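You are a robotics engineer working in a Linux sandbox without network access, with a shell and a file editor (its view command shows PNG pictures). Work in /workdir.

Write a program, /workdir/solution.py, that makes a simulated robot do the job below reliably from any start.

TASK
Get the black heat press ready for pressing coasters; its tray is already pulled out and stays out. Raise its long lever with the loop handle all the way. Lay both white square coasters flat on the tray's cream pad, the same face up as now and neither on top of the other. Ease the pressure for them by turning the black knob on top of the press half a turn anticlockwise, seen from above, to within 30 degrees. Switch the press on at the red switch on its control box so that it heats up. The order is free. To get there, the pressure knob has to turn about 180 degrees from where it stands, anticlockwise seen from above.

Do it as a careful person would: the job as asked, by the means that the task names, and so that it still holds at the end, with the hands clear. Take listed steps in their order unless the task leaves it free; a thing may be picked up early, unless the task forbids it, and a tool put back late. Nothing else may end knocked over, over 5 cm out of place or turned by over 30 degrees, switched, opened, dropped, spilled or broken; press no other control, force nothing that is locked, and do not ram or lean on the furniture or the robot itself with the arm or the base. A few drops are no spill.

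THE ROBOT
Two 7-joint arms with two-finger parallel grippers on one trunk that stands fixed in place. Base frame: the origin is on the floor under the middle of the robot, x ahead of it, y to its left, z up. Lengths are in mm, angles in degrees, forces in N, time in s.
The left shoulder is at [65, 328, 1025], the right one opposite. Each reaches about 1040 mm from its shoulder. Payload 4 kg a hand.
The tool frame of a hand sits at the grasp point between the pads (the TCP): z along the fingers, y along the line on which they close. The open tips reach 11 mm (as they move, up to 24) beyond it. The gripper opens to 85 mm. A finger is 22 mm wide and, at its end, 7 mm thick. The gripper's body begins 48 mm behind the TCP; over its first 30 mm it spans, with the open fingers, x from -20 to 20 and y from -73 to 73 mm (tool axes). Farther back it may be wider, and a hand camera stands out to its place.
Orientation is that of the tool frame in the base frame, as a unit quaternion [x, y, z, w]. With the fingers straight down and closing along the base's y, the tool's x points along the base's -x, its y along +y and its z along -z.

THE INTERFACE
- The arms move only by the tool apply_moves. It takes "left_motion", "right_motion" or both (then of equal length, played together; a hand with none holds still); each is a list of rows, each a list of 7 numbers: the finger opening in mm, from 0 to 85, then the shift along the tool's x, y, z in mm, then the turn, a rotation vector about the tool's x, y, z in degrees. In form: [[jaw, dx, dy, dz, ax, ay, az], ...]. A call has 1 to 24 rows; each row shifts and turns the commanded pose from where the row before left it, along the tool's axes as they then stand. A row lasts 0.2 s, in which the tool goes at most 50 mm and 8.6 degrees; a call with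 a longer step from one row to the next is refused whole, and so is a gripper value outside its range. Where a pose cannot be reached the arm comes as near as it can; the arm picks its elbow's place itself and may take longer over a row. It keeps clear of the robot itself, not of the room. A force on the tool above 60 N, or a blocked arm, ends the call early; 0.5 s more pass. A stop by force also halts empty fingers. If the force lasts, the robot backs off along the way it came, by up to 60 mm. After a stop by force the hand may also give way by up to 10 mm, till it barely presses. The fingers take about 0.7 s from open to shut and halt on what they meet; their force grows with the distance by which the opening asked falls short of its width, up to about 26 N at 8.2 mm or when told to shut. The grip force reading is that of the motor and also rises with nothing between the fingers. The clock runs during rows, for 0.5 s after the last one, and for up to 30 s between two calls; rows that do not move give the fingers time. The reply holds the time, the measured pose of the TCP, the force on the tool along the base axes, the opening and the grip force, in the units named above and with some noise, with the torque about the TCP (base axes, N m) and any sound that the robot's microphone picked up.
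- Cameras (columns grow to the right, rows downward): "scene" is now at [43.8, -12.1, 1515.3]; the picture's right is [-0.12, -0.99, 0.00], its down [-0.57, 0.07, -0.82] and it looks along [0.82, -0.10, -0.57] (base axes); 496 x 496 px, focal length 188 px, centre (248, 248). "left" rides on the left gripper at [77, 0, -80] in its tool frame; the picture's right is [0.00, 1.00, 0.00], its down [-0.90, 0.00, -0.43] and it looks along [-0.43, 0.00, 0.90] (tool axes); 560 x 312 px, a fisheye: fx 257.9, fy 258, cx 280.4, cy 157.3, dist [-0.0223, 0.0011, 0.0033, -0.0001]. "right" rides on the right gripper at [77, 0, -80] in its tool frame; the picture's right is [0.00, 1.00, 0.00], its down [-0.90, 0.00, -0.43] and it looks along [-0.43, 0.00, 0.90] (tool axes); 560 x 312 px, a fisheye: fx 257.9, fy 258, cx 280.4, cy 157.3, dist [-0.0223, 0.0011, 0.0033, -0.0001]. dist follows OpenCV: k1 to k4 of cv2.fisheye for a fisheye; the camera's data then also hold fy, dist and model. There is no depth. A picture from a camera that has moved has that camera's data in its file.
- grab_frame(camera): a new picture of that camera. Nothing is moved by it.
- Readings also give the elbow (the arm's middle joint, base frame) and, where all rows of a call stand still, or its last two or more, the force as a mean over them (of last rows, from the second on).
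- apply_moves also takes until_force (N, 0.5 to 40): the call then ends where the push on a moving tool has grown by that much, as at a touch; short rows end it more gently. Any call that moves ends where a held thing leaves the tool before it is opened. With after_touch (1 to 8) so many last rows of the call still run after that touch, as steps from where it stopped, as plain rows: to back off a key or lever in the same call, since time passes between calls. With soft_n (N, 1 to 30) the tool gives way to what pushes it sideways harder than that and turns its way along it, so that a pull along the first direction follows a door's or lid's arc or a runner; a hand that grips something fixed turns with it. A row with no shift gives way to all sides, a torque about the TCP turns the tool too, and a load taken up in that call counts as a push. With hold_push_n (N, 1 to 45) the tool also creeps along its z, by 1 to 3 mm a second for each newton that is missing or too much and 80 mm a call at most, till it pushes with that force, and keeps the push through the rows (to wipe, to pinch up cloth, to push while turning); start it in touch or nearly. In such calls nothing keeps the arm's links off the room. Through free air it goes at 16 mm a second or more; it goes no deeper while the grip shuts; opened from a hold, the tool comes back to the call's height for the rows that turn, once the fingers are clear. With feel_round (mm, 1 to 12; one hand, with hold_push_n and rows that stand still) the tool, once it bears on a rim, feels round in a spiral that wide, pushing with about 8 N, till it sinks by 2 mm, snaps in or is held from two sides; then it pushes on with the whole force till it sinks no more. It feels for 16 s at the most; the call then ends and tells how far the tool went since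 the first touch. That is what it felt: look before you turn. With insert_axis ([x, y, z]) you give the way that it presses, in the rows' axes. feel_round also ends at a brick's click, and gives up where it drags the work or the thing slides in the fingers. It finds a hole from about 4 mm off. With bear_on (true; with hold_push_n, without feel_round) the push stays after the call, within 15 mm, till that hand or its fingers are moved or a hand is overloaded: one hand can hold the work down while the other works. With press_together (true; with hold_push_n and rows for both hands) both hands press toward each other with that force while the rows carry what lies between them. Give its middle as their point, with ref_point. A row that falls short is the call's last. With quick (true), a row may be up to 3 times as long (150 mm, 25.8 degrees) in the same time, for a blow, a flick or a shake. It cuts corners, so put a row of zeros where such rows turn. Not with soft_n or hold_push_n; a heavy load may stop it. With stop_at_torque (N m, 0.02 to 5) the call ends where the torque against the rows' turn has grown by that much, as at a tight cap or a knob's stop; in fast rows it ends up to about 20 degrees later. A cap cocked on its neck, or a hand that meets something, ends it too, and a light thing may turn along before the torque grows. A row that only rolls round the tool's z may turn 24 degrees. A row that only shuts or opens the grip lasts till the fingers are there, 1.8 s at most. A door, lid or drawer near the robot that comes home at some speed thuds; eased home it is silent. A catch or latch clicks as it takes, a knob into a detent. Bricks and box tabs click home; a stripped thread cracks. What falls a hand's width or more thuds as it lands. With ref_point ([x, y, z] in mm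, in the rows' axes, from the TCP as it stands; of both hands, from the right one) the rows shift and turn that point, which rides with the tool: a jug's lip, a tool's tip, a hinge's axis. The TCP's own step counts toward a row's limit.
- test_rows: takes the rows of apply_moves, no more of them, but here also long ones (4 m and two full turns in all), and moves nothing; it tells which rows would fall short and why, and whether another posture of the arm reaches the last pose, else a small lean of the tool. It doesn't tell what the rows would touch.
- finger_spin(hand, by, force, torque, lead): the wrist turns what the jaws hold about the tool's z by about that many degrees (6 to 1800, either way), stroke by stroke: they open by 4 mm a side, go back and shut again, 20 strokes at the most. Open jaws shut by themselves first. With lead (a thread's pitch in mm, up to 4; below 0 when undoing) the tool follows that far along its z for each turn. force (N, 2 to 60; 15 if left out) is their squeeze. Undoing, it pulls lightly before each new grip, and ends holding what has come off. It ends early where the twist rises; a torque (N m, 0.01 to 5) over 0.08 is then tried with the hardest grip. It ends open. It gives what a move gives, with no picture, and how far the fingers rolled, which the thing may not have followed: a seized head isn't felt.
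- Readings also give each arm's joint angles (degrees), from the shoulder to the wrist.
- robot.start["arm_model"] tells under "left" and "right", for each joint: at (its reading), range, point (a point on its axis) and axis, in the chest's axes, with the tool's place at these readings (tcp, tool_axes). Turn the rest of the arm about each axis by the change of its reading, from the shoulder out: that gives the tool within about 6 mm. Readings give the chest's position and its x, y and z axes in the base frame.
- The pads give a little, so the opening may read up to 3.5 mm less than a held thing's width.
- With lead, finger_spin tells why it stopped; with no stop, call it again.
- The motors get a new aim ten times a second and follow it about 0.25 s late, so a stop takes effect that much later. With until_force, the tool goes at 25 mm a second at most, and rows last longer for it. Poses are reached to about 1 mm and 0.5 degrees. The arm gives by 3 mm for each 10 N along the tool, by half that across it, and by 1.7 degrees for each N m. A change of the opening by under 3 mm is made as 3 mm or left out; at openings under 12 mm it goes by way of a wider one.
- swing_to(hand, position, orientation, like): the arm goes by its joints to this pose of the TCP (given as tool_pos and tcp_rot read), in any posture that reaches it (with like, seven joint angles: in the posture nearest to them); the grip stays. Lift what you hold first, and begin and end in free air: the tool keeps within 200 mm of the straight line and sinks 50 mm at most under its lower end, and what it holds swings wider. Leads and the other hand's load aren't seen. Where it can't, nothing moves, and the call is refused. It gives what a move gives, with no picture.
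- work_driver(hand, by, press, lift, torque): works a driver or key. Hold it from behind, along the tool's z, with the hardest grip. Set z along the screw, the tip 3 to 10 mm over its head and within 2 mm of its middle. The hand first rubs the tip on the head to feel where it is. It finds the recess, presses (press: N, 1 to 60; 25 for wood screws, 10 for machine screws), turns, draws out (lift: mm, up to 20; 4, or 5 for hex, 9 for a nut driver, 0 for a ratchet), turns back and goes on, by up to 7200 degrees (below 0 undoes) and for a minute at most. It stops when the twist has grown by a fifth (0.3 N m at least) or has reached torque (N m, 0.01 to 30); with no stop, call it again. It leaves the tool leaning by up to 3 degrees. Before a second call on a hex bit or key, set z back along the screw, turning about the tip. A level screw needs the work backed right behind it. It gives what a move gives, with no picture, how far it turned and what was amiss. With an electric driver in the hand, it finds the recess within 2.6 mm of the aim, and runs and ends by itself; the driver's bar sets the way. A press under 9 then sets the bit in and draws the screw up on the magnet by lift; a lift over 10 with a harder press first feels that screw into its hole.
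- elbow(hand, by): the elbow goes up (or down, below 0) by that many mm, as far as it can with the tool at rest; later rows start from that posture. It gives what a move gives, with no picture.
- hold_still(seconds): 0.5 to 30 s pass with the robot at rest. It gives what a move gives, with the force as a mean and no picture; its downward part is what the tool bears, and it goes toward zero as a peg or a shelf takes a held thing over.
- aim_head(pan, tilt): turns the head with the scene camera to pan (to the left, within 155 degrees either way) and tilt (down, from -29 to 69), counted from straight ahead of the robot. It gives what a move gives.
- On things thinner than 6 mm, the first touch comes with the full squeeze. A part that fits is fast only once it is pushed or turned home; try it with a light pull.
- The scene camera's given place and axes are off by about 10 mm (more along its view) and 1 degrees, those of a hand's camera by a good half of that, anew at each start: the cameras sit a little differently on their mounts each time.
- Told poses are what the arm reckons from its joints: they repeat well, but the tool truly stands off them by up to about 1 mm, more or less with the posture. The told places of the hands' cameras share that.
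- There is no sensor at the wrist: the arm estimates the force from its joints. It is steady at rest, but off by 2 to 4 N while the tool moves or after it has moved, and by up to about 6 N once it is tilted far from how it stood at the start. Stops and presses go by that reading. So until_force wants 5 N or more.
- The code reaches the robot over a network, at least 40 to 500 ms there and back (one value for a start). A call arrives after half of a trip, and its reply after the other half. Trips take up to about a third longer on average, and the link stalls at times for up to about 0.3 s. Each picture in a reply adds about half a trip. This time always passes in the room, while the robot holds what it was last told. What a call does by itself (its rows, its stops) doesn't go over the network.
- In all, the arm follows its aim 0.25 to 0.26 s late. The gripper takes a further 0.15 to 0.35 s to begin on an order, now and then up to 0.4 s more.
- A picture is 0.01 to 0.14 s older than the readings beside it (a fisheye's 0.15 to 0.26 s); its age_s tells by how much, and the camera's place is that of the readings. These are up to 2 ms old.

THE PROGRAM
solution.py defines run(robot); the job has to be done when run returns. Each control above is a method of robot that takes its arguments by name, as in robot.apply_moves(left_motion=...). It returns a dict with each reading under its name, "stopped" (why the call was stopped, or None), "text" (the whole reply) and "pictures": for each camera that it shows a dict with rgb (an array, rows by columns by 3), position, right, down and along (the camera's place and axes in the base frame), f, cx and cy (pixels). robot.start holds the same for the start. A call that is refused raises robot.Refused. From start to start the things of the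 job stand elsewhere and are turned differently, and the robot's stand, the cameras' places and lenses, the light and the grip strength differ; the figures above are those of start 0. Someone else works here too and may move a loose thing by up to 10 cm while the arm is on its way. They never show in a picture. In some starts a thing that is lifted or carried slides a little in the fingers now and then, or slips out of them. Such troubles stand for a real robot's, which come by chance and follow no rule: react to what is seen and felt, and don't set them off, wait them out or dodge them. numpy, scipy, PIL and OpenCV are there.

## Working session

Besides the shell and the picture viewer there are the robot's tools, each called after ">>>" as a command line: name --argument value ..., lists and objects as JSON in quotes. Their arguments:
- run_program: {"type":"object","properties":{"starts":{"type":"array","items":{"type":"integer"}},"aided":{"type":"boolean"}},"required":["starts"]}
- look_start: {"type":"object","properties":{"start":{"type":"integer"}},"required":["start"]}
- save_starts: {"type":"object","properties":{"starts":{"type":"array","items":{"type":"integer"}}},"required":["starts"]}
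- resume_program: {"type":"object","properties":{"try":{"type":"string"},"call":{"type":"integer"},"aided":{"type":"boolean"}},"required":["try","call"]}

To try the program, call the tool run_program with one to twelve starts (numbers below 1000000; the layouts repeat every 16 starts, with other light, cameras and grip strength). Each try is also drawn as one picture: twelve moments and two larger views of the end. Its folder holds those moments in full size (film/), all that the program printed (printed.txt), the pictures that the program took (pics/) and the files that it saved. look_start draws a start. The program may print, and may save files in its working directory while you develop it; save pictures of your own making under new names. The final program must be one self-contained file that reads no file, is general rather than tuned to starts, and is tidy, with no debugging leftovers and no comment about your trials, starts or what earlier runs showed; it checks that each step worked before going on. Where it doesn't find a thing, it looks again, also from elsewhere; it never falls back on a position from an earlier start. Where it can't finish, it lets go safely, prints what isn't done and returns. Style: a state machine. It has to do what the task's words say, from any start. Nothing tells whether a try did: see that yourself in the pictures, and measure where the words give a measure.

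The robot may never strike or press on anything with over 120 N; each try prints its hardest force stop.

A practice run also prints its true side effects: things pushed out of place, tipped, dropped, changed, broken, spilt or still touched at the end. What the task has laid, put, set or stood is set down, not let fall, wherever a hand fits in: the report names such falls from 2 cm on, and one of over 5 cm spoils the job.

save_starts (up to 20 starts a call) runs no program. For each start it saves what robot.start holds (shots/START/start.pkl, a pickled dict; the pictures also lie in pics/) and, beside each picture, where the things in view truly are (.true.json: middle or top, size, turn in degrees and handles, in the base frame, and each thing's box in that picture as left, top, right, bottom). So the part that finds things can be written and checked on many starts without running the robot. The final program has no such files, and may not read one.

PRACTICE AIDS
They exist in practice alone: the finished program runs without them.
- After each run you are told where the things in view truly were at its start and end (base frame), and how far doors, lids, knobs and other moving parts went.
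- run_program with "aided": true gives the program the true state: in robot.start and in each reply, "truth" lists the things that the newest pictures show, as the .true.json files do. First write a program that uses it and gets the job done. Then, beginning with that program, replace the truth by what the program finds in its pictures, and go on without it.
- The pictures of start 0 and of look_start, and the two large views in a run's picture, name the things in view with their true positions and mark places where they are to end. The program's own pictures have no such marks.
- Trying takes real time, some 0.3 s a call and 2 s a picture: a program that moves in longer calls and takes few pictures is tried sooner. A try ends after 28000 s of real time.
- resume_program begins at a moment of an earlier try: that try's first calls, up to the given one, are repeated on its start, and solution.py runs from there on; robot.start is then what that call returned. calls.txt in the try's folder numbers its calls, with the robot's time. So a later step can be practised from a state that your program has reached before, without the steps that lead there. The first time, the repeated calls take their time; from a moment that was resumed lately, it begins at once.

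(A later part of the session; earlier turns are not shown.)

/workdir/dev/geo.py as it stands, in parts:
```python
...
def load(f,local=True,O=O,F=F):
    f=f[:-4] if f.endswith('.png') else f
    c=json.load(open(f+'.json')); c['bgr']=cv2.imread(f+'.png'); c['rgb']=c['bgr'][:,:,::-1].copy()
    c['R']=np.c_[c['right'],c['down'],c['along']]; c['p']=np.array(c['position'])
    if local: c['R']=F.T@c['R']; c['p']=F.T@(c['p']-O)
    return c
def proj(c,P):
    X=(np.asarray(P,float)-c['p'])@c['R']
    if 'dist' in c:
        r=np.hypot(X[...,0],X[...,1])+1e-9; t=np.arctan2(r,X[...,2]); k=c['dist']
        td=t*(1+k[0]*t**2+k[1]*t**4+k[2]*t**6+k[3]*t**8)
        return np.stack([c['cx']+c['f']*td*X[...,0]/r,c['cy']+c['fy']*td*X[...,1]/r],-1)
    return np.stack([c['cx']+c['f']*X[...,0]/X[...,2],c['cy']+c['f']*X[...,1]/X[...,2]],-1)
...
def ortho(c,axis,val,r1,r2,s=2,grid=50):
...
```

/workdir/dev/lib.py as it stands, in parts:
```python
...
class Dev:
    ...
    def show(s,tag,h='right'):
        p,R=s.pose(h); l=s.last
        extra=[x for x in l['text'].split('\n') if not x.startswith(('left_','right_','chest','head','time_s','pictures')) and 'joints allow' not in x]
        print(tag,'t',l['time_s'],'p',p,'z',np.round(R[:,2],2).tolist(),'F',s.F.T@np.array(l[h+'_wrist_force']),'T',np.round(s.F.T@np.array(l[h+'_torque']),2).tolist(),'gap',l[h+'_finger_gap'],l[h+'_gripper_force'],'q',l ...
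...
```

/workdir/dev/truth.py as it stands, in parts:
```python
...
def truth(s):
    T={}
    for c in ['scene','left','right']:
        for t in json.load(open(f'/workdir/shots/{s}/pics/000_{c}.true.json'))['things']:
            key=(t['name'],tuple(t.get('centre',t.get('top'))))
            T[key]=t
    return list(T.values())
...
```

```bash
cd /workdir/dev; cat > t.py <<'E'
from geo import *
from truth import truth
ims=[]
for s in range(56):
    T=truth(s); pad=[t for t in T if t['name']=='heat press pad'][0]; o=np.array(pad['top'])*[1,1,0]
    c=load(f'/workdir/shots/{s}/pics/000_scene',O=o)
    im=ortho(c,2,812,(-250,350),(-300,400),1/4,grid=0)
    if s<56:
        col=lambda p:(np.median(c['rgb'][tuple(np.round(proj(c,np.array(p)+np.random.randn(50,3)*[15,15,0])[:,::-1].T).astype(int))],0))
        a=col((0,0,812)); w=np.median(c['rgb'][60:160,150:350].reshape(-1,3),0)
        co=[(np.round(F.T@(np.array(t['centre'])-o))[:2].tolist(),round((t['yaw']+45+45)%90-45)) for t in T if t['name']=='blank coaster']
        if s>=16 and s%2: print(s,pad['top'],'pad',a,'wall',w,np.round(np.log(a/a[1])-np.log(w/w[1]),2).tolist(),c['f'],co)
    ims.append(im)
cv2.imwrite('a.png',np.vstack([np.hstack(ims[i*8:i*8+8]) for i in range(7)]))
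E
python3 t.py
```

```text
17 [549.0, -279.0, 812.0] pad [189. 176. 141.] wall [192. 166. 139.] [-0.07, 0.0, -0.04] 213.7 [([193.0, 293.0], -3), ([244.0, 166.0], -2)]
19 [549.0, -279.0, 812.0] pad [169.  163.5 130. ] wall [176. 160. 132.] [-0.06, 0.0, -0.04] 227.8 [([231.0, 295.0], 8), ([218.0, 177.0], 0)]
21 [549.0, -278.0, 812.0] pad [188. 177. 142.] wall [196. 172. 144.] [-0.07, 0.0, -0.04] 199.7 [([202.0, 297.0], 5), ([217.0, 176.0], 0)]
23 [514.0, -243.0, 812.0] pad [172. 167. 139.] wall [179. 162. 141.] [-0.07, 0.0, -0.04] 187.2 [([221.0, 282.0], 0), ([280.0, 167.0], -2)]
25 [549.0, -278.0, 812.0] pad [221. 213. 177.] wall [225. 202. 174.] [-0.07, 0.0, -0.04] 232.4 [([239.0, 294.0], -9), ([217.0, 176.0], 0)]
27 [549.0, -279.0, 812.0] pad [172. 173. 148.] wall [180. 169. 151.] [-0.07, 0.0, -0.04] 228.3 [([222.0, 282.0], 0), ([267.0, 174.0], 0)]
29 [549.0, -279.0, 812.0] pad [198. 192. 163.] wall [202. 182. 160.] [-0.07, 0.0, -0.03] 220.7 [([207.0, 297.0], 11), ([218.0, 177.0], 0)]
31 [549.0, -278.0, 812.0] pad [178. 171. 140.] wall [183. 164. 140.] [-0.07, 0.0, -0.04] 200.4 [([221.0, 282.0], 0), ([203.0, 166.0], -1)]
33 [549.0, -278.0, 812.0] pad [206.  189.5 149. ] wall [216. 185. 152.] [-0.07, 0.0, -0.04] 215.5 [([192.0, 292.0], -3), ([244.0, 166.0], -2)]
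35 [549.0, -279.0, 812.0] pad [194.5 181.  146. ] wall [208. 181. 150.] [-0.07, 0.0, -0.03] 217.0 [([231.0, 295.0], 8), ([218.0, 177.0], 0)]
37 [549.0, -278.0, 812.0] pad [190. 179. 143.] wall [198. 174. 145.] [-0.07, 0.0, -0.04] 236.1 [([202.0, 297.0], 5), ([217.0, 176.0], 0)]
39 [514.0, -243.0, 812.0] pad [178.5 172.  140.5] wall [189. 171. 146.] [-0.06, 0.0, -0.04] 189.4 [([221.0, 282.0], 0), ([280.0, 167.0], -2)]
41 [549.0, -278.0, 812.0] pad [163.  150.  112.5] wall [165. 141. 111.] [-0.07, 0.0, -0.05] 195.5 [([239.0, 294.0], -9), ([217.0, 176.0], 0)]
43 [549.0, -279.0, 812.0] pad [155.5 150.  124. ] wall [162. 146. 126.] [-0.07, 0.0, -0.04] 209.8 [([222.0, 282.0], 0), ([267.0, 174.0], 0)]
45 [549.0, -279.0, 812.0] pad [187. 171. 126.] wall [181. 154. 117.] [-0.07, 0.0, -0.03] 249.6 [([207.0, 297.0], 11), ([218.0, 177.0], 0)]
47 [549.0, -279.0, 812.0] pad [184. 181. 149.] wall [197. 180. 154.] [-0.07, 0.0, -0.04] 209.1 [([222.0, 282.0], 0), ([204.0, 167.0], -1)]
49 [549.0, -278.0, 812.0] pad [177.5 179.  154. ] wall [186. 175. 156.] [-0.07, 0.0, -0.04] 207.6 [([192.0, 292.0], -3), ([244.0, 166.0], -2)]
51 [549.0, -278.0, 812.0] pad [190. 176. 144.] wall [202. 174. 148.] [-0.07, 0.0, -0.04] 227.9 [([230.0, 294.0], 8), ([217.0, 176.0], 0)]
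53 [549.0, -278.0, 812.0] pad [186. 182. 156.] wall [191. 175. 156.] [-0.07, 0.0, -0.04] 225.8 [([202.0, 297.0], 5), ([217.0, 176.0], 0)]
55 [514.0, -243.0, 812.0] pad [188. 181. 147.] wall [203. 182. 153.] [-0.07, 0.0, -0.03] 188.0 [([221.0, 282.0], 0), ([280.0, 167.0], -2)]
```

View /workdir/dev/a.png

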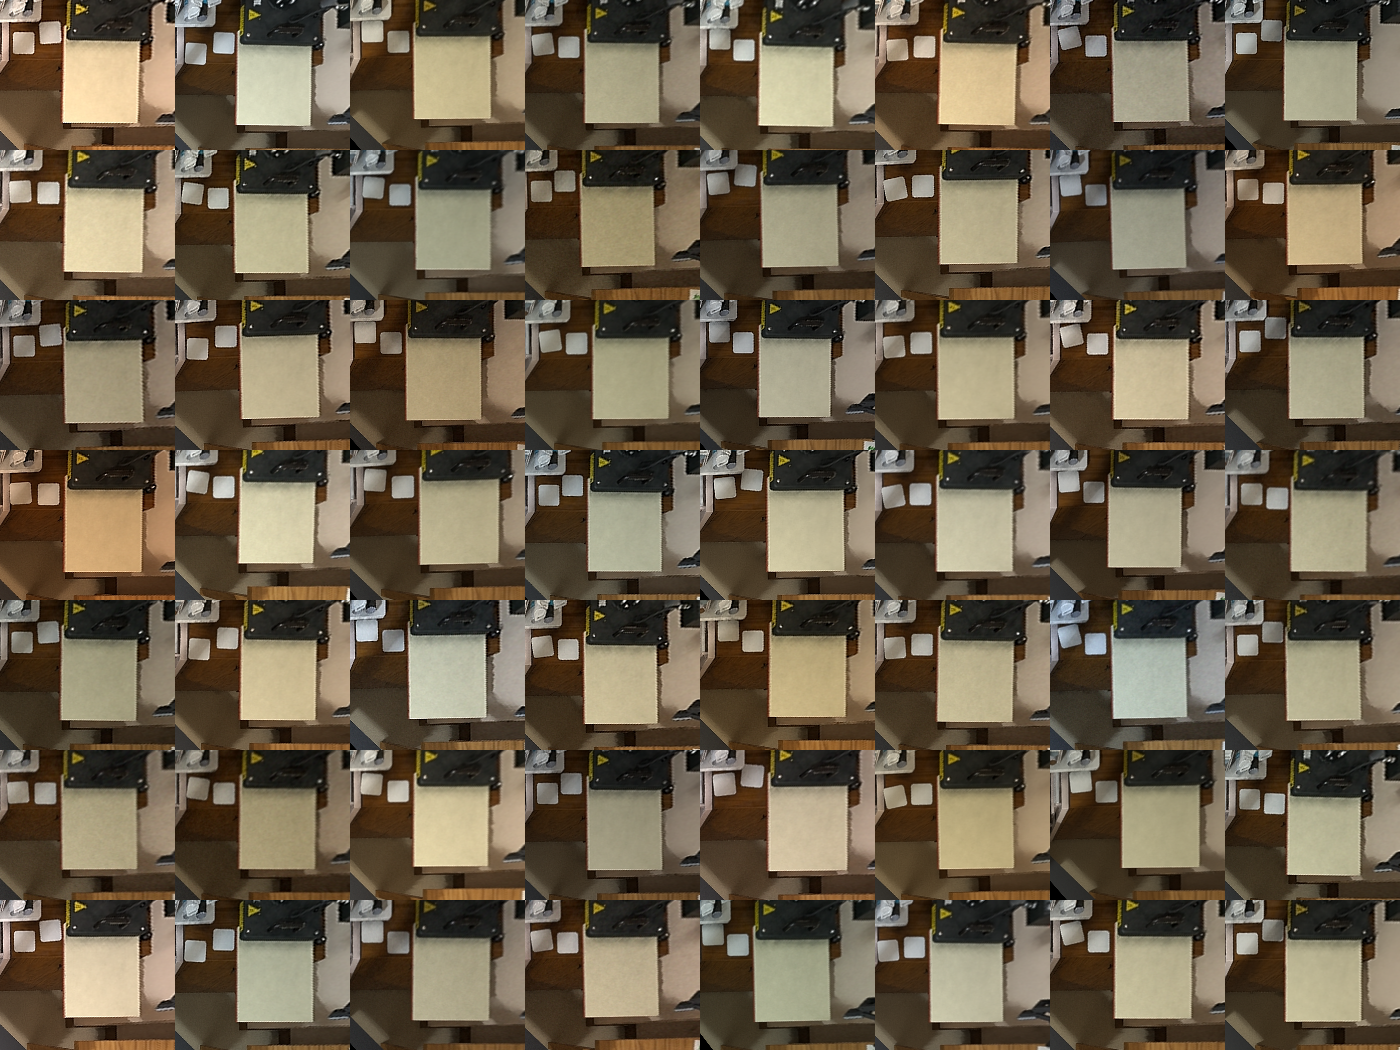

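```bash
cd /workdir/dev; mkdir -p src; cat > src/10_head.py <<'E'
"""Gets a swing-away heat press ready for pressing coasters, with the right arm.

The cream pad is found with the head camera and then measured with the hand camera, whose
mounting error is solved for in the same fit. That fixes the press frame:

    origin  on the pad's top, in the middle of its free part
    U       along the tray, into the press (also the axis of the lever)
    V       to the left, along the lowered lever
    Z       up

The press's dimensions say where to look for each part; the part is then found in a picture
before it is touched, and the outcome is checked in a picture afterwards.
Lengths are in mm, angles in degrees, forces in N.
"""
from dataclasses import dataclass

import cv2
import numpy as np
from scipy import ndimage, optimize
from scipy.spatial.transform import Rotation

U, V, Z = np.eye(3)

E
cat > src/20_dims.py <<'E'
# Dimensions of the press, in the press frame.
PAD_WIDTH = 296.0
PAD_FRONT = -130.0                          # U of the pad's free end
PAD_REAR = 185.0                            # U at which the platen begins to hide the pad

E
cat > src/30_geometry.py <<'E'

class Trouble(Exception):
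    """A step did not work out."""


# ---------------------------------------------------------------------------- geometry

def unit(vector):
    return np.asarray(vector, float) / np.linalg.norm(vector)


def turn(axis, angle):
    """Rotation matrix for a turn about an axis."""
    return Rotation.from_rotvec(unit(axis) * np.radians(angle)).as_matrix()


def wrap(angle, period=360.0):
    return (angle + period / 2) % period - period / 2


def heading(vector):
    return float(np.degrees(np.arctan2(vector[1], vector[0])))


def tool(yaw, pitch, roll):
    """Tool axes: fingers along U, turned left by yaw and dipped by pitch.

    The camera is underneath at roll 0, on the left at roll 90 and on top at roll 180.
    """
    return turn(Z, yaw) @ turn(V, pitch) @ turn(U, roll) @ np.column_stack([-Z, V, U])


@dataclass
class Frame:
    """An upright frame, given by its origin and yaw in the robot's base frame."""
    origin: np.ndarray
    yaw: float

    def __post_init__(self):
        self.axes = turn(Z, self.yaw)

    def to_base(self, points):
        return self.origin + np.asarray(points, float) @ self.axes.T

    def from_base(self, points):
        return (np.asarray(points, float) - self.origin) @ self.axes


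BASE = Frame(np.zeros(3), 0.0)


class View:
    """A picture with its camera placed in a frame; mount corrects the told place of the camera."""

    def __init__(self, picture, frame, mount=np.zeros(6)):
        self.picture = picture
        self.rgb = picture["rgb"]
        self.focal = np.array([picture["f"], picture.get("fy", picture["f"])])
        self.centre = np.array([picture["cx"], picture["cy"]])
        self.dist = picture.get("dist")
        told = frame.axes.T @ np.column_stack([picture[axis] for axis in ("right", "down", "along")])
        self.eye = frame.from_base(picture["position"]) + told @ mount[:3]
        self.axes = told @ Rotation.from_rotvec(np.radians(mount[3:])).as_matrix()

    def _stretch(self, angle):
        return 1 + sum(k * angle ** (2 * i + 2) for i, k in enumerate(self.dist))

    def pixels(self, points):
        local = (np.asarray(points, float) - self.eye) @ self.axes
        if self.dist is None:
            return self.centre + self.focal * local[..., :2] / np.maximum(local[..., 2:], 1e-3)
        off_axis = np.linalg.norm(local[..., :2], axis=-1, keepdims=True) + 1e-9
        angle = np.arctan2(off_axis, local[..., 2:])
        return self.centre + self.focal * local[..., :2] / off_axis * angle * self._stretch(angle)

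    def rays(self, pixels):
        flat = (np.asarray(pixels, float) - self.centre) / self.focal
        radius = np.linalg.norm(flat, axis=-1, keepdims=True) + 1e-9
        if self.dist is None:
            angle = np.arctan(radius)
        else:
            angle = radius
            for _ in range(6):
                angle = radius / self._stretch(angle)
        return np.concatenate([flat / radius * np.sin(angle), np.cos(angle)], -1) @ self.axes.T

    def on_plane(self, pixels, level, normal=Z):
        """The points of a plane that these pixels show."""
        rays = self.rays(pixels)
        return self.eye + rays * ((level - self.eye @ normal) / (rays @ normal))[..., None]

    def shows(self, points, margin=3):
        pixels = self.pixels(points)
        inside = (pixels >= margin) & (pixels < np.array(self.rgb.shape[1::-1]) - 1 - margin)
        in_circle = np.linalg.norm(pixels - self.centre, axis=-1) < self.rgb.shape[1] / 2 - 2 * margin
        return inside.all(-1) & (in_circle | (self.dist is None))

    def sample(self, image, points):
        """Values of an image (the picture or a map made from it) at points in space."""
        pixels = self.pixels(points)
        where = [pixels[..., 1], pixels[..., 0]]
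        planes = [ndimage.map_coordinates(plane.astype(np.float32), where, order=1, mode="nearest")
                  for plane in np.moveaxis(np.atleast_3d(image), -1, 0)]
        return np.stack(planes, -1) if image.ndim == 3 else planes[0]

    def logs(self, blur):
        """Logarithms of red, green and blue: light and colour cast only add to them."""
        return np.moveaxis(np.log(cv2.GaussianBlur(self.rgb.astype(np.float32), (0, 0), blur) + 8), -1, 0)

E
cat > src/40_pad.py <<'E'

# ---------------------------------------------------------------------------- finding the pad

def find_pad(picture):
    """Rough press frame from one picture: a level cream rectangle with the dark platen at one end."""
    view = View(picture, BASE)
    red, green, blue = view.logs(1.2)
    lit = green > np.percentile(green, 90) - 0.8
    cream = np.where(lit, 2 * green - red - blue, -1.0)
    best_fill, best = 0.88, None
    for level in np.median(cream[lit]) + np.arange(-0.04, 0.13, 0.015):
        mask = cv2.morphologyEx((cream > level).astype(np.uint8), cv2.MORPH_OPEN, np.ones((5, 5)))
        for outline in cv2.findContours(mask, cv2.RETR_EXTERNAL, cv2.CHAIN_APPROX_NONE)[0]:
            if cv2.contourArea(outline) < 800:
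                continue
            fill, frame = pad_from_outline(view, outline[:, 0], green)
            if fill > best_fill:
                best_fill, best = fill, frame
    return best


def pad_from_outline(view, outline, brightness):
    """How well an outline fills a rectangle of the pad's shape, and the frame that follows from it."""
    rays = view.rays(outline)
    if rays[:, 2].max() > -0.2:
        return 0.0, None
    flat = (rays[:, :2] / -rays[:, 2:] * 1000).astype(np.float32)
    box = cv2.minAreaRect(flat)
    corners = np.column_stack([cv2.boxPoints(box), np.full(4, -1000.0)]) / 1000
    middle = corners.mean(0)
    ends = [(corners[i], corners[i - 1]) for i in range(4)]
    beyond = [middle + 1.15 * (np.linspace(a, b, 12)[2:-2] - middle) for a, b in ends]
    a, b = ends[int(np.argmin([np.median(view.sample(brightness, view.eye + side)) for side in beyond]))]
    scale = PAD_WIDTH / np.linalg.norm(a - b)
    inward = (a + b) / 2 - middle
    length = 2 * scale * np.linalg.norm(inward)
    origin = view.eye + scale * (middle - inward) - PAD_FRONT * unit(inward)
    if not (0.9 < length / (PAD_REAR - PAD_FRONT) < 1.2 and 550 < origin[2] < 1050):
        return 0.0, None
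    return cv2.contourArea(flat) / (box[1][0] * box[1][1]), Frame(origin, heading(inward))

E
cat > mk.sh <<'E'
#!/bin/bash
cd /workdir/dev; cat src/*.py > sol.py
E
chmod +x mk.sh; ./mk.sh; cat > util.py <<'E'
import pickle,json,numpy as np,cv2,glob,re
np.set_printoptions(precision=1,suppress=True,linewidth=170)
def pic(f):
    f=f[:-4] if f.endswith('.png') else f
    c=json.load(open(f+'.json')); c['rgb']=cv2.imread(f+'.png')[:,:,::-1].copy()
    for k in('position','right','down','along','dist'):
        if k in c: c[k]=np.array(c[k])
    return c
def true_origin(s): return np.array([513.8,-243.0,812]) if s%16 in(2,7,14) else np.array([548.9,-278.45,812])
E
cat > t.py <<'E'
from util import *
import sol,time
for cam in('scene','right'):
  E=[]
  for s in range(56):
    t=time.time(); f=sol.find_pad(pic(f'/workdir/shots/{s}/pics/000_{cam}'))
    if f is None: print(cam,s,'none'); continue
    T=sol.Frame(true_origin(s),44.6); E.append([*T.from_base(f.origin),f.yaw-44.6])
  E=np.array(E); print(cam,E.mean(0),E.std(0),E.min(0),E.max(0),time.time()-t)
E
python3 t.py
```

```text
scene [ 2.4  6.4 15.6 -3.2] [15.5 15.7 25.1 23.8] [ -26.7  -50.5  -68.1 -179.3] [69.9 40.3 59.4  1.5] 0.04042816162109375
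right 0 none
right 1 none
right 2 none
right 3 none
right 4 none
right 6 none
right 7 none
right 8 none
right 9 none
right 10 none
right 11 none
right 12 none
right 13 none
right 14 none
right 15 none
right 16 none
right 17 none
right 18 none
right 19 none
right 20 none
right 21 none
right 22 none
right 23 none
right 24 none
right 25 none
right 26 none
right 27 none
right 28 none
right 29 none
right 30 none
right 31 none
right 32 none
right 33 none
right 34 none
right 35 none
right 36 none
right 37 none
right 38 none
right 39 none
right 40 none
right 41 none
right 42 none
right 43 none
right 44 none
right 45 none
right 46 none
right 47 none
right 48 none
right 49 none
right 50 none
right 51 none
right 52 none
right 53 none
right 54 none
right 55 none
right [-0.8  0.8 -4.3 -0.2] [0. 0. 0. 0.] [-0.8  0.8 -4.3 -0.2] [-0.8  0.8 -4.3 -0.2] 0.0234835147857666
```

```bash
cd /workdir; ls; ls dev dev/src; for f in dev/src/*.py; do echo "#### $f"; cat $f; done; cat dev/mk.sh; cat b.sh
```

```text
b.sh
dev
pics
runs
shots
solution.py
start0
dev:
a.png
b.png
c.png
col.py
e1.py
e2.py
e3.py
e4.py
e5.py
e6.py
geo.py
kin.py
lib.py
m.png
mk.sh
mont.py
sheet.py
sol.py
src
t.py
truth.py
util.py
z.png

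dev/src:
10_head.py
20_dims.py
30_geometry.py
40_pad.py
#### dev/src/10_head.py
"""Gets a swing-away heat press ready for pressing coasters, with the right arm.

The cream pad is found with the head camera and then measured with the hand camera, whose
mounting error is solved for in the same fit. That fixes the press frame:

    origin  on the pad's top, in the middle of its free part
    U       along the tray, into the press (also the axis of the lever)
    V       to the left, along the lowered lever
    Z       up

The press's dimensions say where to look for each part; the part is then found in a picture
before it is touched, and the outcome is checked in a picture afterwards.
Lengths are in mm, angles in degrees, forces in N.
"""
from dataclasses import dataclass

import cv2
import numpy as np
from scipy import ndimage, optimize
from scipy.spatial.transform import Rotation

U, V, Z = np.eye(3)

#### dev/src/20_dims.py
# Dimensions of the press, in the press frame.
PAD_WIDTH = 296.0
PAD_FRONT = -130.0                          # U of the pad's free end
PAD_REAR = 185.0                            # U at which the platen begins to hide the pad

#### dev/src/30_geometry.py

class Trouble(Exception):
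    """A step did not work out."""


# ---------------------------------------------------------------------------- geometry

def unit(vector):
    return np.asarray(vector, float) / np.linalg.norm(vector)


def turn(axis, angle):
    """Rotation matrix for a turn about an axis."""
    return Rotation.from_rotvec(unit(axis) * np.radians(angle)).as_matrix()


def wrap(angle, period=360.0):
    return (angle + period / 2) % period - period / 2


def heading(vector):
    return float(np.degrees(np.arctan2(vector[1], vector[0])))


def tool(yaw, pitch, roll):
    """Tool axes: fingers along U, turned left by yaw and dipped by pitch.

    The camera is underneath at roll 0, on the left at roll 90 and on top at roll 180.
    """
    return turn(Z, yaw) @ turn(V, pitch) @ turn(U, roll) @ np.column_stack([-Z, V, U])


@dataclass
class Frame:
    """An upright frame, given by its origin and yaw in the robot's base frame."""
    origin: np.ndarray
    yaw: float

    def __post_init__(self):
        self.axes = turn(Z, self.yaw)

    def to_base(self, points):
        return self.origin + np.asarray(points, float) @ self.axes.T

    def from_base(self, points):
        return (np.asarray(points, float) - self.origin) @ self.axes


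BASE = Frame(np.zeros(3), 0.0)


class View:
    """A picture with its camera placed in a frame; mount corrects the told place of the camera."""

    def __init__(self, picture, frame, mount=np.zeros(6)):
        self.picture = picture
        self.rgb = picture["rgb"]
        self.focal = np.array([picture["f"], picture.get("fy", picture["f"])])
        self.centre = np.array([picture["cx"], picture["cy"]])
        self.dist = picture.get("dist")
        told = frame.axes.T @ np.column_stack([picture[axis] for axis in ("right", "down", "along")])
        self.eye = frame.from_base(picture["position"]) + told @ mount[:3]
        self.axes = told @ Rotation.from_rotvec(np.radians(mount[3:])).as_matrix()

    def _stretch(self, angle):
        return 1 + sum(k * angle ** (2 * i + 2) for i, k in enumerate(self.dist))

    def pixels(self, points):
        local = (np.asarray(points, float) - self.eye) @ self.axes
        if self.dist is None:
            return self.centre + self.focal * local[..., :2] / np.maximum(local[..., 2:], 1e-3)
        off_axis = np.linalg.norm(local[..., :2], axis=-1, keepdims=True) + 1e-9
        angle = np.arctan2(off_axis, local[..., 2:])
        return self.centre + self.focal * local[..., :2] / off_axis * angle * self._stretch(angle)

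    def rays(self, pixels):
        flat = (np.asarray(pixels, float) - self.centre) / self.focal
        radius = np.linalg.norm(flat, axis=-1, keepdims=True) + 1e-9
        if self.dist is None:
            angle = np.arctan(radius)
        else:
            angle = radius
            for _ in range(6):
                angle = radius / self._stretch(angle)
        return np.concatenate([flat / radius * np.sin(angle), np.cos(angle)], -1) @ self.axes.T

    def on_plane(self, pixels, level, normal=Z):
        """The points of a plane that these pixels show."""
        rays = self.rays(pixels)
        return self.eye + rays * ((level - self.eye @ normal) / (rays @ normal))[..., None]

    def shows(self, points, margin=3):
        pixels = self.pixels(points)
        inside = (pixels >= margin) & (pixels < np.array(self.rgb.shape[1::-1]) - 1 - margin)
        in_circle = np.linalg.norm(pixels - self.centre, axis=-1) < self.rgb.shape[1] / 2 - 2 * margin
        return inside.all(-1) & (in_circle | (self.dist is None))

    def sample(self, image, points):
        """Values of an image (the picture or a map made from it) at points in space."""
        pixels = self.pixels(points)
        where = [pixels[..., 1], pixels[..., 0]]
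        planes = [ndimage.map_coordinates(plane.astype(np.float32), where, order=1, mode="nearest")
                  for plane in np.moveaxis(np.atleast_3d(image), -1, 0)]
        return np.stack(planes, -1) if image.ndim == 3 else planes[0]

    def logs(self, blur):
        """Logarithms of red, green and blue: light and colour cast only add to them."""
        return np.moveaxis(np.log(cv2.GaussianBlur(self.rgb.astype(np.float32), (0, 0), blur) + 8), -1, 0)

#### dev/src/40_pad.py

# ---------------------------------------------------------------------------- finding the pad

def find_pad(picture):
    """Rough press frame from one picture: a level cream rectangle with the dark platen at one end."""
    view = View(picture, BASE)
    red, green, blue = view.logs(1.2)
    lit = green > np.percentile(green, 90) - 0.8
    cream = np.where(lit, 2 * green - red - blue, -1.0)
    best_fill, best = 0.88, None
    for level in np.median(cream[lit]) + np.arange(-0.04, 0.13, 0.015):
        mask = cv2.morphologyEx((cream > level).astype(np.uint8), cv2.MORPH_OPEN, np.ones((5, 5)))
        for outline in cv2.findContours(mask, cv2.RETR_EXTERNAL, cv2.CHAIN_APPROX_NONE)[0]:
            if cv2.contourArea(outline) < 800:
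                continue
            fill, frame = pad_from_outline(view, outline[:, 0], green)
            if fill > best_fill:
                best_fill, best = fill, frame
    return best


def pad_from_outline(view, outline, brightness):
    """How well an outline fills a rectangle of the pad's shape, and the frame that follows from it."""
    rays = view.rays(outline)
    if rays[:, 2].max() > -0.2:
        return 0.0, None
    flat = (rays[:, :2] / -rays[:, 2:] * 1000).astype(np.float32)
    box = cv2.minAreaRect(flat)
    corners = np.column_stack([cv2.boxPoints(box), np.full(4, -1000.0)]) / 1000
    middle = corners.mean(0)
    ends = [(corners[i], corners[i - 1]) for i in range(4)]
    beyond = [middle + 1.15 * (np.linspace(a, b, 12)[2:-2] - middle) for a, b in ends]
    a, b = ends[int(np.argmin([np.median(view.sample(brightness, view.eye + side)) for side in beyond]))]
    scale = PAD_WIDTH / np.linalg.norm(a - b)
    inward = (a + b) / 2 - middle
    length = 2 * scale * np.linalg.norm(inward)
    origin = view.eye + scale * (middle - inward) - PAD_FRONT * unit(inward)
    if not (0.9 < length / (PAD_REAR - PAD_FRONT) < 1.2 and 550 < origin[2] < 1050):
        return 0.0, None
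    return cv2.contourArea(flat) / (box[1][0] * box[1][1]), Frame(origin, heading(inward))

#!/bin/bash
cd /workdir/dev; cat src/*.py > sol.py
#!/bin/bash
cd /workdir; cat dev/lib.py dev/$1.py > solution.py
```

```bash
cd /workdir/dev; for f in util.py truth.py geo.py sheet.py lib.py; do echo "#### $f"; cat $f; done
```

```text
#### util.py
import pickle,json,numpy as np,cv2,glob,re
np.set_printoptions(precision=1,suppress=True,linewidth=170)
def pic(f):
    f=f[:-4] if f.endswith('.png') else f
    c=json.load(open(f+'.json')); c['rgb']=cv2.imread(f+'.png')[:,:,::-1].copy()
    for k in('position','right','down','along','dist'):
        if k in c: c[k]=np.array(c[k])
    return c
def true_origin(s): return np.array([513.8,-243.0,812]) if s%16 in(2,7,14) else np.array([548.9,-278.45,812])
#### truth.py
import json,sys,glob,numpy as np,pickle
def truth(s):
    T={}
    for c in ['scene','left','right']:
        for t in json.load(open(f'/workdir/shots/{s}/pics/000_{c}.true.json'))['things']:
            key=(t['name'],tuple(t.get('centre',t.get('top'))))
            T[key]=t
    return list(T.values())
if __name__=='__main__':
  for s in range(16):
    T=truth(s)
    d=pickle.load(open(f'/workdir/shots/{s}/start.pkl','rb'))
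    pad=[t for t in T if t['name']=='heat press pad'][0]
    lev=[t for t in T if t['name']=='heat press lever'][0]
    ax=np.array(lev['axis']);ax/=np.linalg.norm(ax)
    u=ax; v=np.cross([0,0,1],u)
    o=np.array(pad['top'])
    def L(p):
        p=np.array(p)-o; return np.round([p@u,p@v,p[2]]).tolist()
    print(s,'pad',pad['top'],pad['yaw'],pad['size'],'ang',round(np.degrees(np.arctan2(u[1],u[0])),1),'head',d['text'].split('\n')[-1], 'hands',d['left_tool_pos'],d['right_tool_pos'])
    for t in T:
        n=t['name']
        if n=='blank coaster': print('    coaster',t['centre'],L(t['centre']),t['yaw'],t['size'])
        if n in('heat press lever','pressure knob','red power switch'): print('   ',n,t['centre'],L(t['centre']),'h',L(t['handles'][0]),'piv',L(t['pivot']),t['now'],t['shut_open'])
    print('    others',[(t['name'],L(t['centre'])) for t in T if t['name'] not in('heat press lever','pressure knob','red power switch','blank coaster','heat press pad')] if s<3 else '')
#### geo.py
import json,numpy as np,cv2
from scipy.spatial.transform import Rotation as Rot
np.set_printoptions(precision=1,suppress=True,linewidth=160)
O=np.array([549,-278.3,0]);F=Rot.from_euler('z',44.6,degrees=True).as_matrix()
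def load(f,local=True,O=O,F=F):
    f=f[:-4] if f.endswith('.png') else f
    c=json.load(open(f+'.json')); c['bgr']=cv2.imread(f+'.png'); c['rgb']=c['bgr'][:,:,::-1].copy()
    c['R']=np.c_[c['right'],c['down'],c['along']]; c['p']=np.array(c['position'])
    if local: c['R']=F.T@c['R']; c['p']=F.T@(c['p']-O)
    return c
def proj(c,P):
    X=(np.asarray(P,float)-c['p'])@c['R']
    if 'dist' in c:
        r=np.hypot(X[...,0],X[...,1])+1e-9; t=np.arctan2(r,X[...,2]); k=c['dist']
        td=t*(1+k[0]*t**2+k[1]*t**4+k[2]*t**6+k[3]*t**8)
        return np.stack([c['cx']+c['f']*td*X[...,0]/r,c['cy']+c['fy']*td*X[...,1]/r],-1)
    return np.stack([c['cx']+c['f']*X[...,0]/X[...,2],c['cy']+c['f']*X[...,1]/X[...,2]],-1)
def ray(c,uv):
    uv=np.asarray(uv,float); x=(uv[...,0]-c['cx'])/c['f']; y=(uv[...,1]-c['cy'])/c.get('fy',c['f'])
    if 'dist' in c:
        td=np.hypot(x,y)+1e-12; t=td.copy(); k=c['dist']
        for _ in range(8): t=td/(1+k[0]*t**2+k[1]*t**4+k[2]*t**6+k[3]*t**8)
        d=np.stack([np.sin(t)*x/td,np.sin(t)*y/td,np.cos(t)],-1)
    else:
        d=np.stack([x,y,np.ones_like(x)],-1); d/=np.linalg.norm(d,axis=-1,keepdims=True)
    return d@c['R'].T
def tri(obs):
    A=np.zeros((3,3));b=np.zeros(3)
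    for c,uv in obs:
        d=ray(c,uv);M=np.eye(3)-np.outer(d,d);A+=M;b+=M@c['p']
    P=np.linalg.solve(A,b); return P,[round(float(np.linalg.norm(proj(c,P)-uv)),1) for c,uv in obs]
def ortho(c,axis,val,r1,r2,s=2,grid=50):
    # axis 2: rows u (down = -u), cols -v ; axis 0: rows z, cols -v ; axis 1: rows z, cols u
    a=np.arange(r1[1],r1[0],-1/s); b=np.arange(r2[1],r2[0],-1/s)
    A,B=np.meshgrid(a,b,indexing='ij'); V=np.full_like(A,val)
    P=np.stack({2:[A,B,V],0:[V,B,A],1:[B,V,A]}[axis],-1)
    uv=proj(c,P).astype(np.float32); im=cv2.remap(c['bgr'],uv[...,0],uv[...,1],cv2.INTER_CUBIC)
    if grid:
      ov=im.copy()
      for g in range(-1000,2000,grid):
        if r1[0]<g<r1[1]: y=int((r1[1]-g)*s); cv2.line(ov,(0,y),(5000,y),(0,255,0),1); cv2.putText(im,str(g),(2,y-2),0,.4,(0,255,255),1); cv2.putText(ov,str(g),(2,y-2),0,.4,(0,255,255),1)
        if r2[0]<g<r2[1]: x=int((r2[1]-g)*s); cv2.line(ov,(x,0),(x,5000),(0,255,0),1); cv2.putText(im,str(g),(x+2,12),0,.4,(0,255,255),1); cv2.putText(ov,str(g),(x+2,12),0,.4,(0,255,255),1)
      im=cv2.addWeighted(im,.65,ov,.35,0)
    return im
#### sheet.py
import sys,cv2,numpy as np,os
def sheet(files,out,cols=2,scale=1.0,rot=False):
    ims=[]
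    for f in files:
        im=cv2.imread(f)
        if rot: im=im[::-1,::-1].copy()
        im=cv2.resize(im,None,fx=scale,fy=scale,interpolation=cv2.INTER_CUBIC)
        cv2.putText(im,os.path.basename(f)[:-4],(5,18),0,0.55,(0,255,0),1); ims.append(im)
    H=max(i.shape[0] for i in ims);W=max(i.shape[1] for i in ims)
    ims=[cv2.copyMakeBorder(i,0,H-i.shape[0],0,W-i.shape[1],cv2.BORDER_CONSTANT) for i in ims]
    while len(ims)%cols: ims.append(np.zeros_like(ims[0]))
    cv2.imwrite(out,np.vstack([np.hstack(ims[i:i+cols]) for i in range(0,len(ims),cols)]))
if __name__=='__main__':
    sheet(sys.argv[5:],sys.argv[1],int(sys.argv[2]),float(sys.argv[3]),sys.argv[4]=='r')
#### lib.py
import numpy as np, cv2, pickle, time
from scipy.spatial.transform import Rotation as Rot
np.set_printoptions(precision=1,suppress=True,linewidth=160)
Z=np.array([0,0,1.])
def unit(v):
    v=np.asarray(v,float); return v/np.linalg.norm(v)
def rv(axis,deg): return Rot.from_rotvec(unit(axis)*np.radians(deg)).as_matrix()
CAM_P=np.array([77,0,-80.]); CAM_R=np.array([[0,1,0],[-.9027,0,-.4303],[-.4303,0,.9027]]).T
def frame(z,x):
    z=unit(z); x=np.asarray(x,float); x=unit(x-z*(x@z)); return np.c_[x,np.cross(z,x),z]
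def cam_pose(eye,target,up):
    a=unit(np.subtract(target,eye)); up=np.asarray(up,float); d=-unit(up-a*(up@a)); r=np.cross(d,a)
    R=np.c_[r,d,a]@CAM_R.T
    return np.asarray(eye)-R@CAM_P,R
class Dev:
    def __init__(s,robot,o=(549,-278.3),ang=44.6):
        s.r=robot; s.last=robot.start
        s.o=np.array([o[0],o[1],0.]); s.F=rv(Z,ang)
        s.jaw={h:min(85,robot.start[h+'_finger_gap']) for h in('left','right')}
    def W(s,p): return s.o+s.F@np.asarray(p,float)
    def L(s,p): return s.F.T@(np.asarray(p,float)-s.o)
    def pose(s,h='right'):
        return s.L(s.last[h+'_tool_pos']), s.F.T@Rot.from_quat(s.last[h+'_tcp_rot']).as_matrix()
    def show(s,tag,h='right'):
        p,R=s.pose(h); l=s.last
        extra=[x for x in l['text'].split('\n') if not x.startswith(('left_','right_','chest','head','time_s','pictures')) and 'joints allow' not in x]
        print(tag,'t',l['time_s'],'p',p,'z',np.round(R[:,2],2).tolist(),'F',s.F.T@np.array(l[h+'_wrist_force']),'T',np.round(s.F.T@np.array(l[h+'_torque']),2).tolist(),'gap',l[h+'_finger_gap'],l[h+'_gripper_force'],'q',l[h+'_joint angles'],'el',s.L(l[h+'_elbow']),'stop',l['stopped'],extra)
    def rows(s,poses,h='right',jaw=None,step=45,turn=8,start=None):
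        if jaw is not None: s.jaw[h]=jaw
        p,R=start or s.pose(h); out=[]
        for q,Q in poses:
            q=np.asarray(q,float); Q=R if Q is None else Q
            w=Rot.from_matrix(R.T@Q).as_rotvec()
            n=max(1,int(np.ceil(max(np.linalg.norm(q-p)/step,np.degrees(np.linalg.norm(w))/turn))))
            d=(q-p)/n
            for i in range(n):
                out.append([float(s.jaw[h]),*(R.T@d).tolist(),*np.degrees(w/n).tolist()])
                R=R@Rot.from_rotvec(w/n).as_matrix()
            p=q
        return out
    def path(s,poses,h='right',jaw=None,step=45,turn=8,tag='mv',**kw):
        rows=s.rows(poses,h,jaw,step,turn)
        for i in range(0,len(rows),24):
            s.last=s.r.apply_moves(**{h+'_motion':rows[i:i+24]},**kw)
            if s.last['stopped']: break
        s.show(tag,h); return s.last
    def go(s,p,R=None,h='right',**kw): return s.path([(p,R)],h,**kw)
    def grip(s,jaw,h='right'):
        s.jaw[h]=jaw; s.last=s.r.apply_moves(**{h+'_motion':[[jaw,0,0,0,0,0,0]]}); s.show('grip',h)
    def swing(s,p,R,h='right',like=None):
        kw={} if like is None else {'like':[float(x) for x in like]}
        s.last=s.r.swing_to(hand=h,position=s.W(p).tolist(),orientation=Rot.from_matrix(s.F@R).as_quat().tolist(),**kw); s.show('swing',h)
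    def pic(s,c='right'):
        r=s.r.grab_frame(camera=c); return r['pictures'][c]
def tool(yaw,pitch,roll):
    return rv((0,0,1),yaw)@rv((0,1,0),pitch)@rv((1,0,0),roll)@frame((1,0,0),(0,0,-1))
U=np.array([1.,0,0]);V=np.array([0,1.,0])
def tipz(g): return np.interp(g,[0,20,40,60,85],[24.5,24,22,18.5,11])
```

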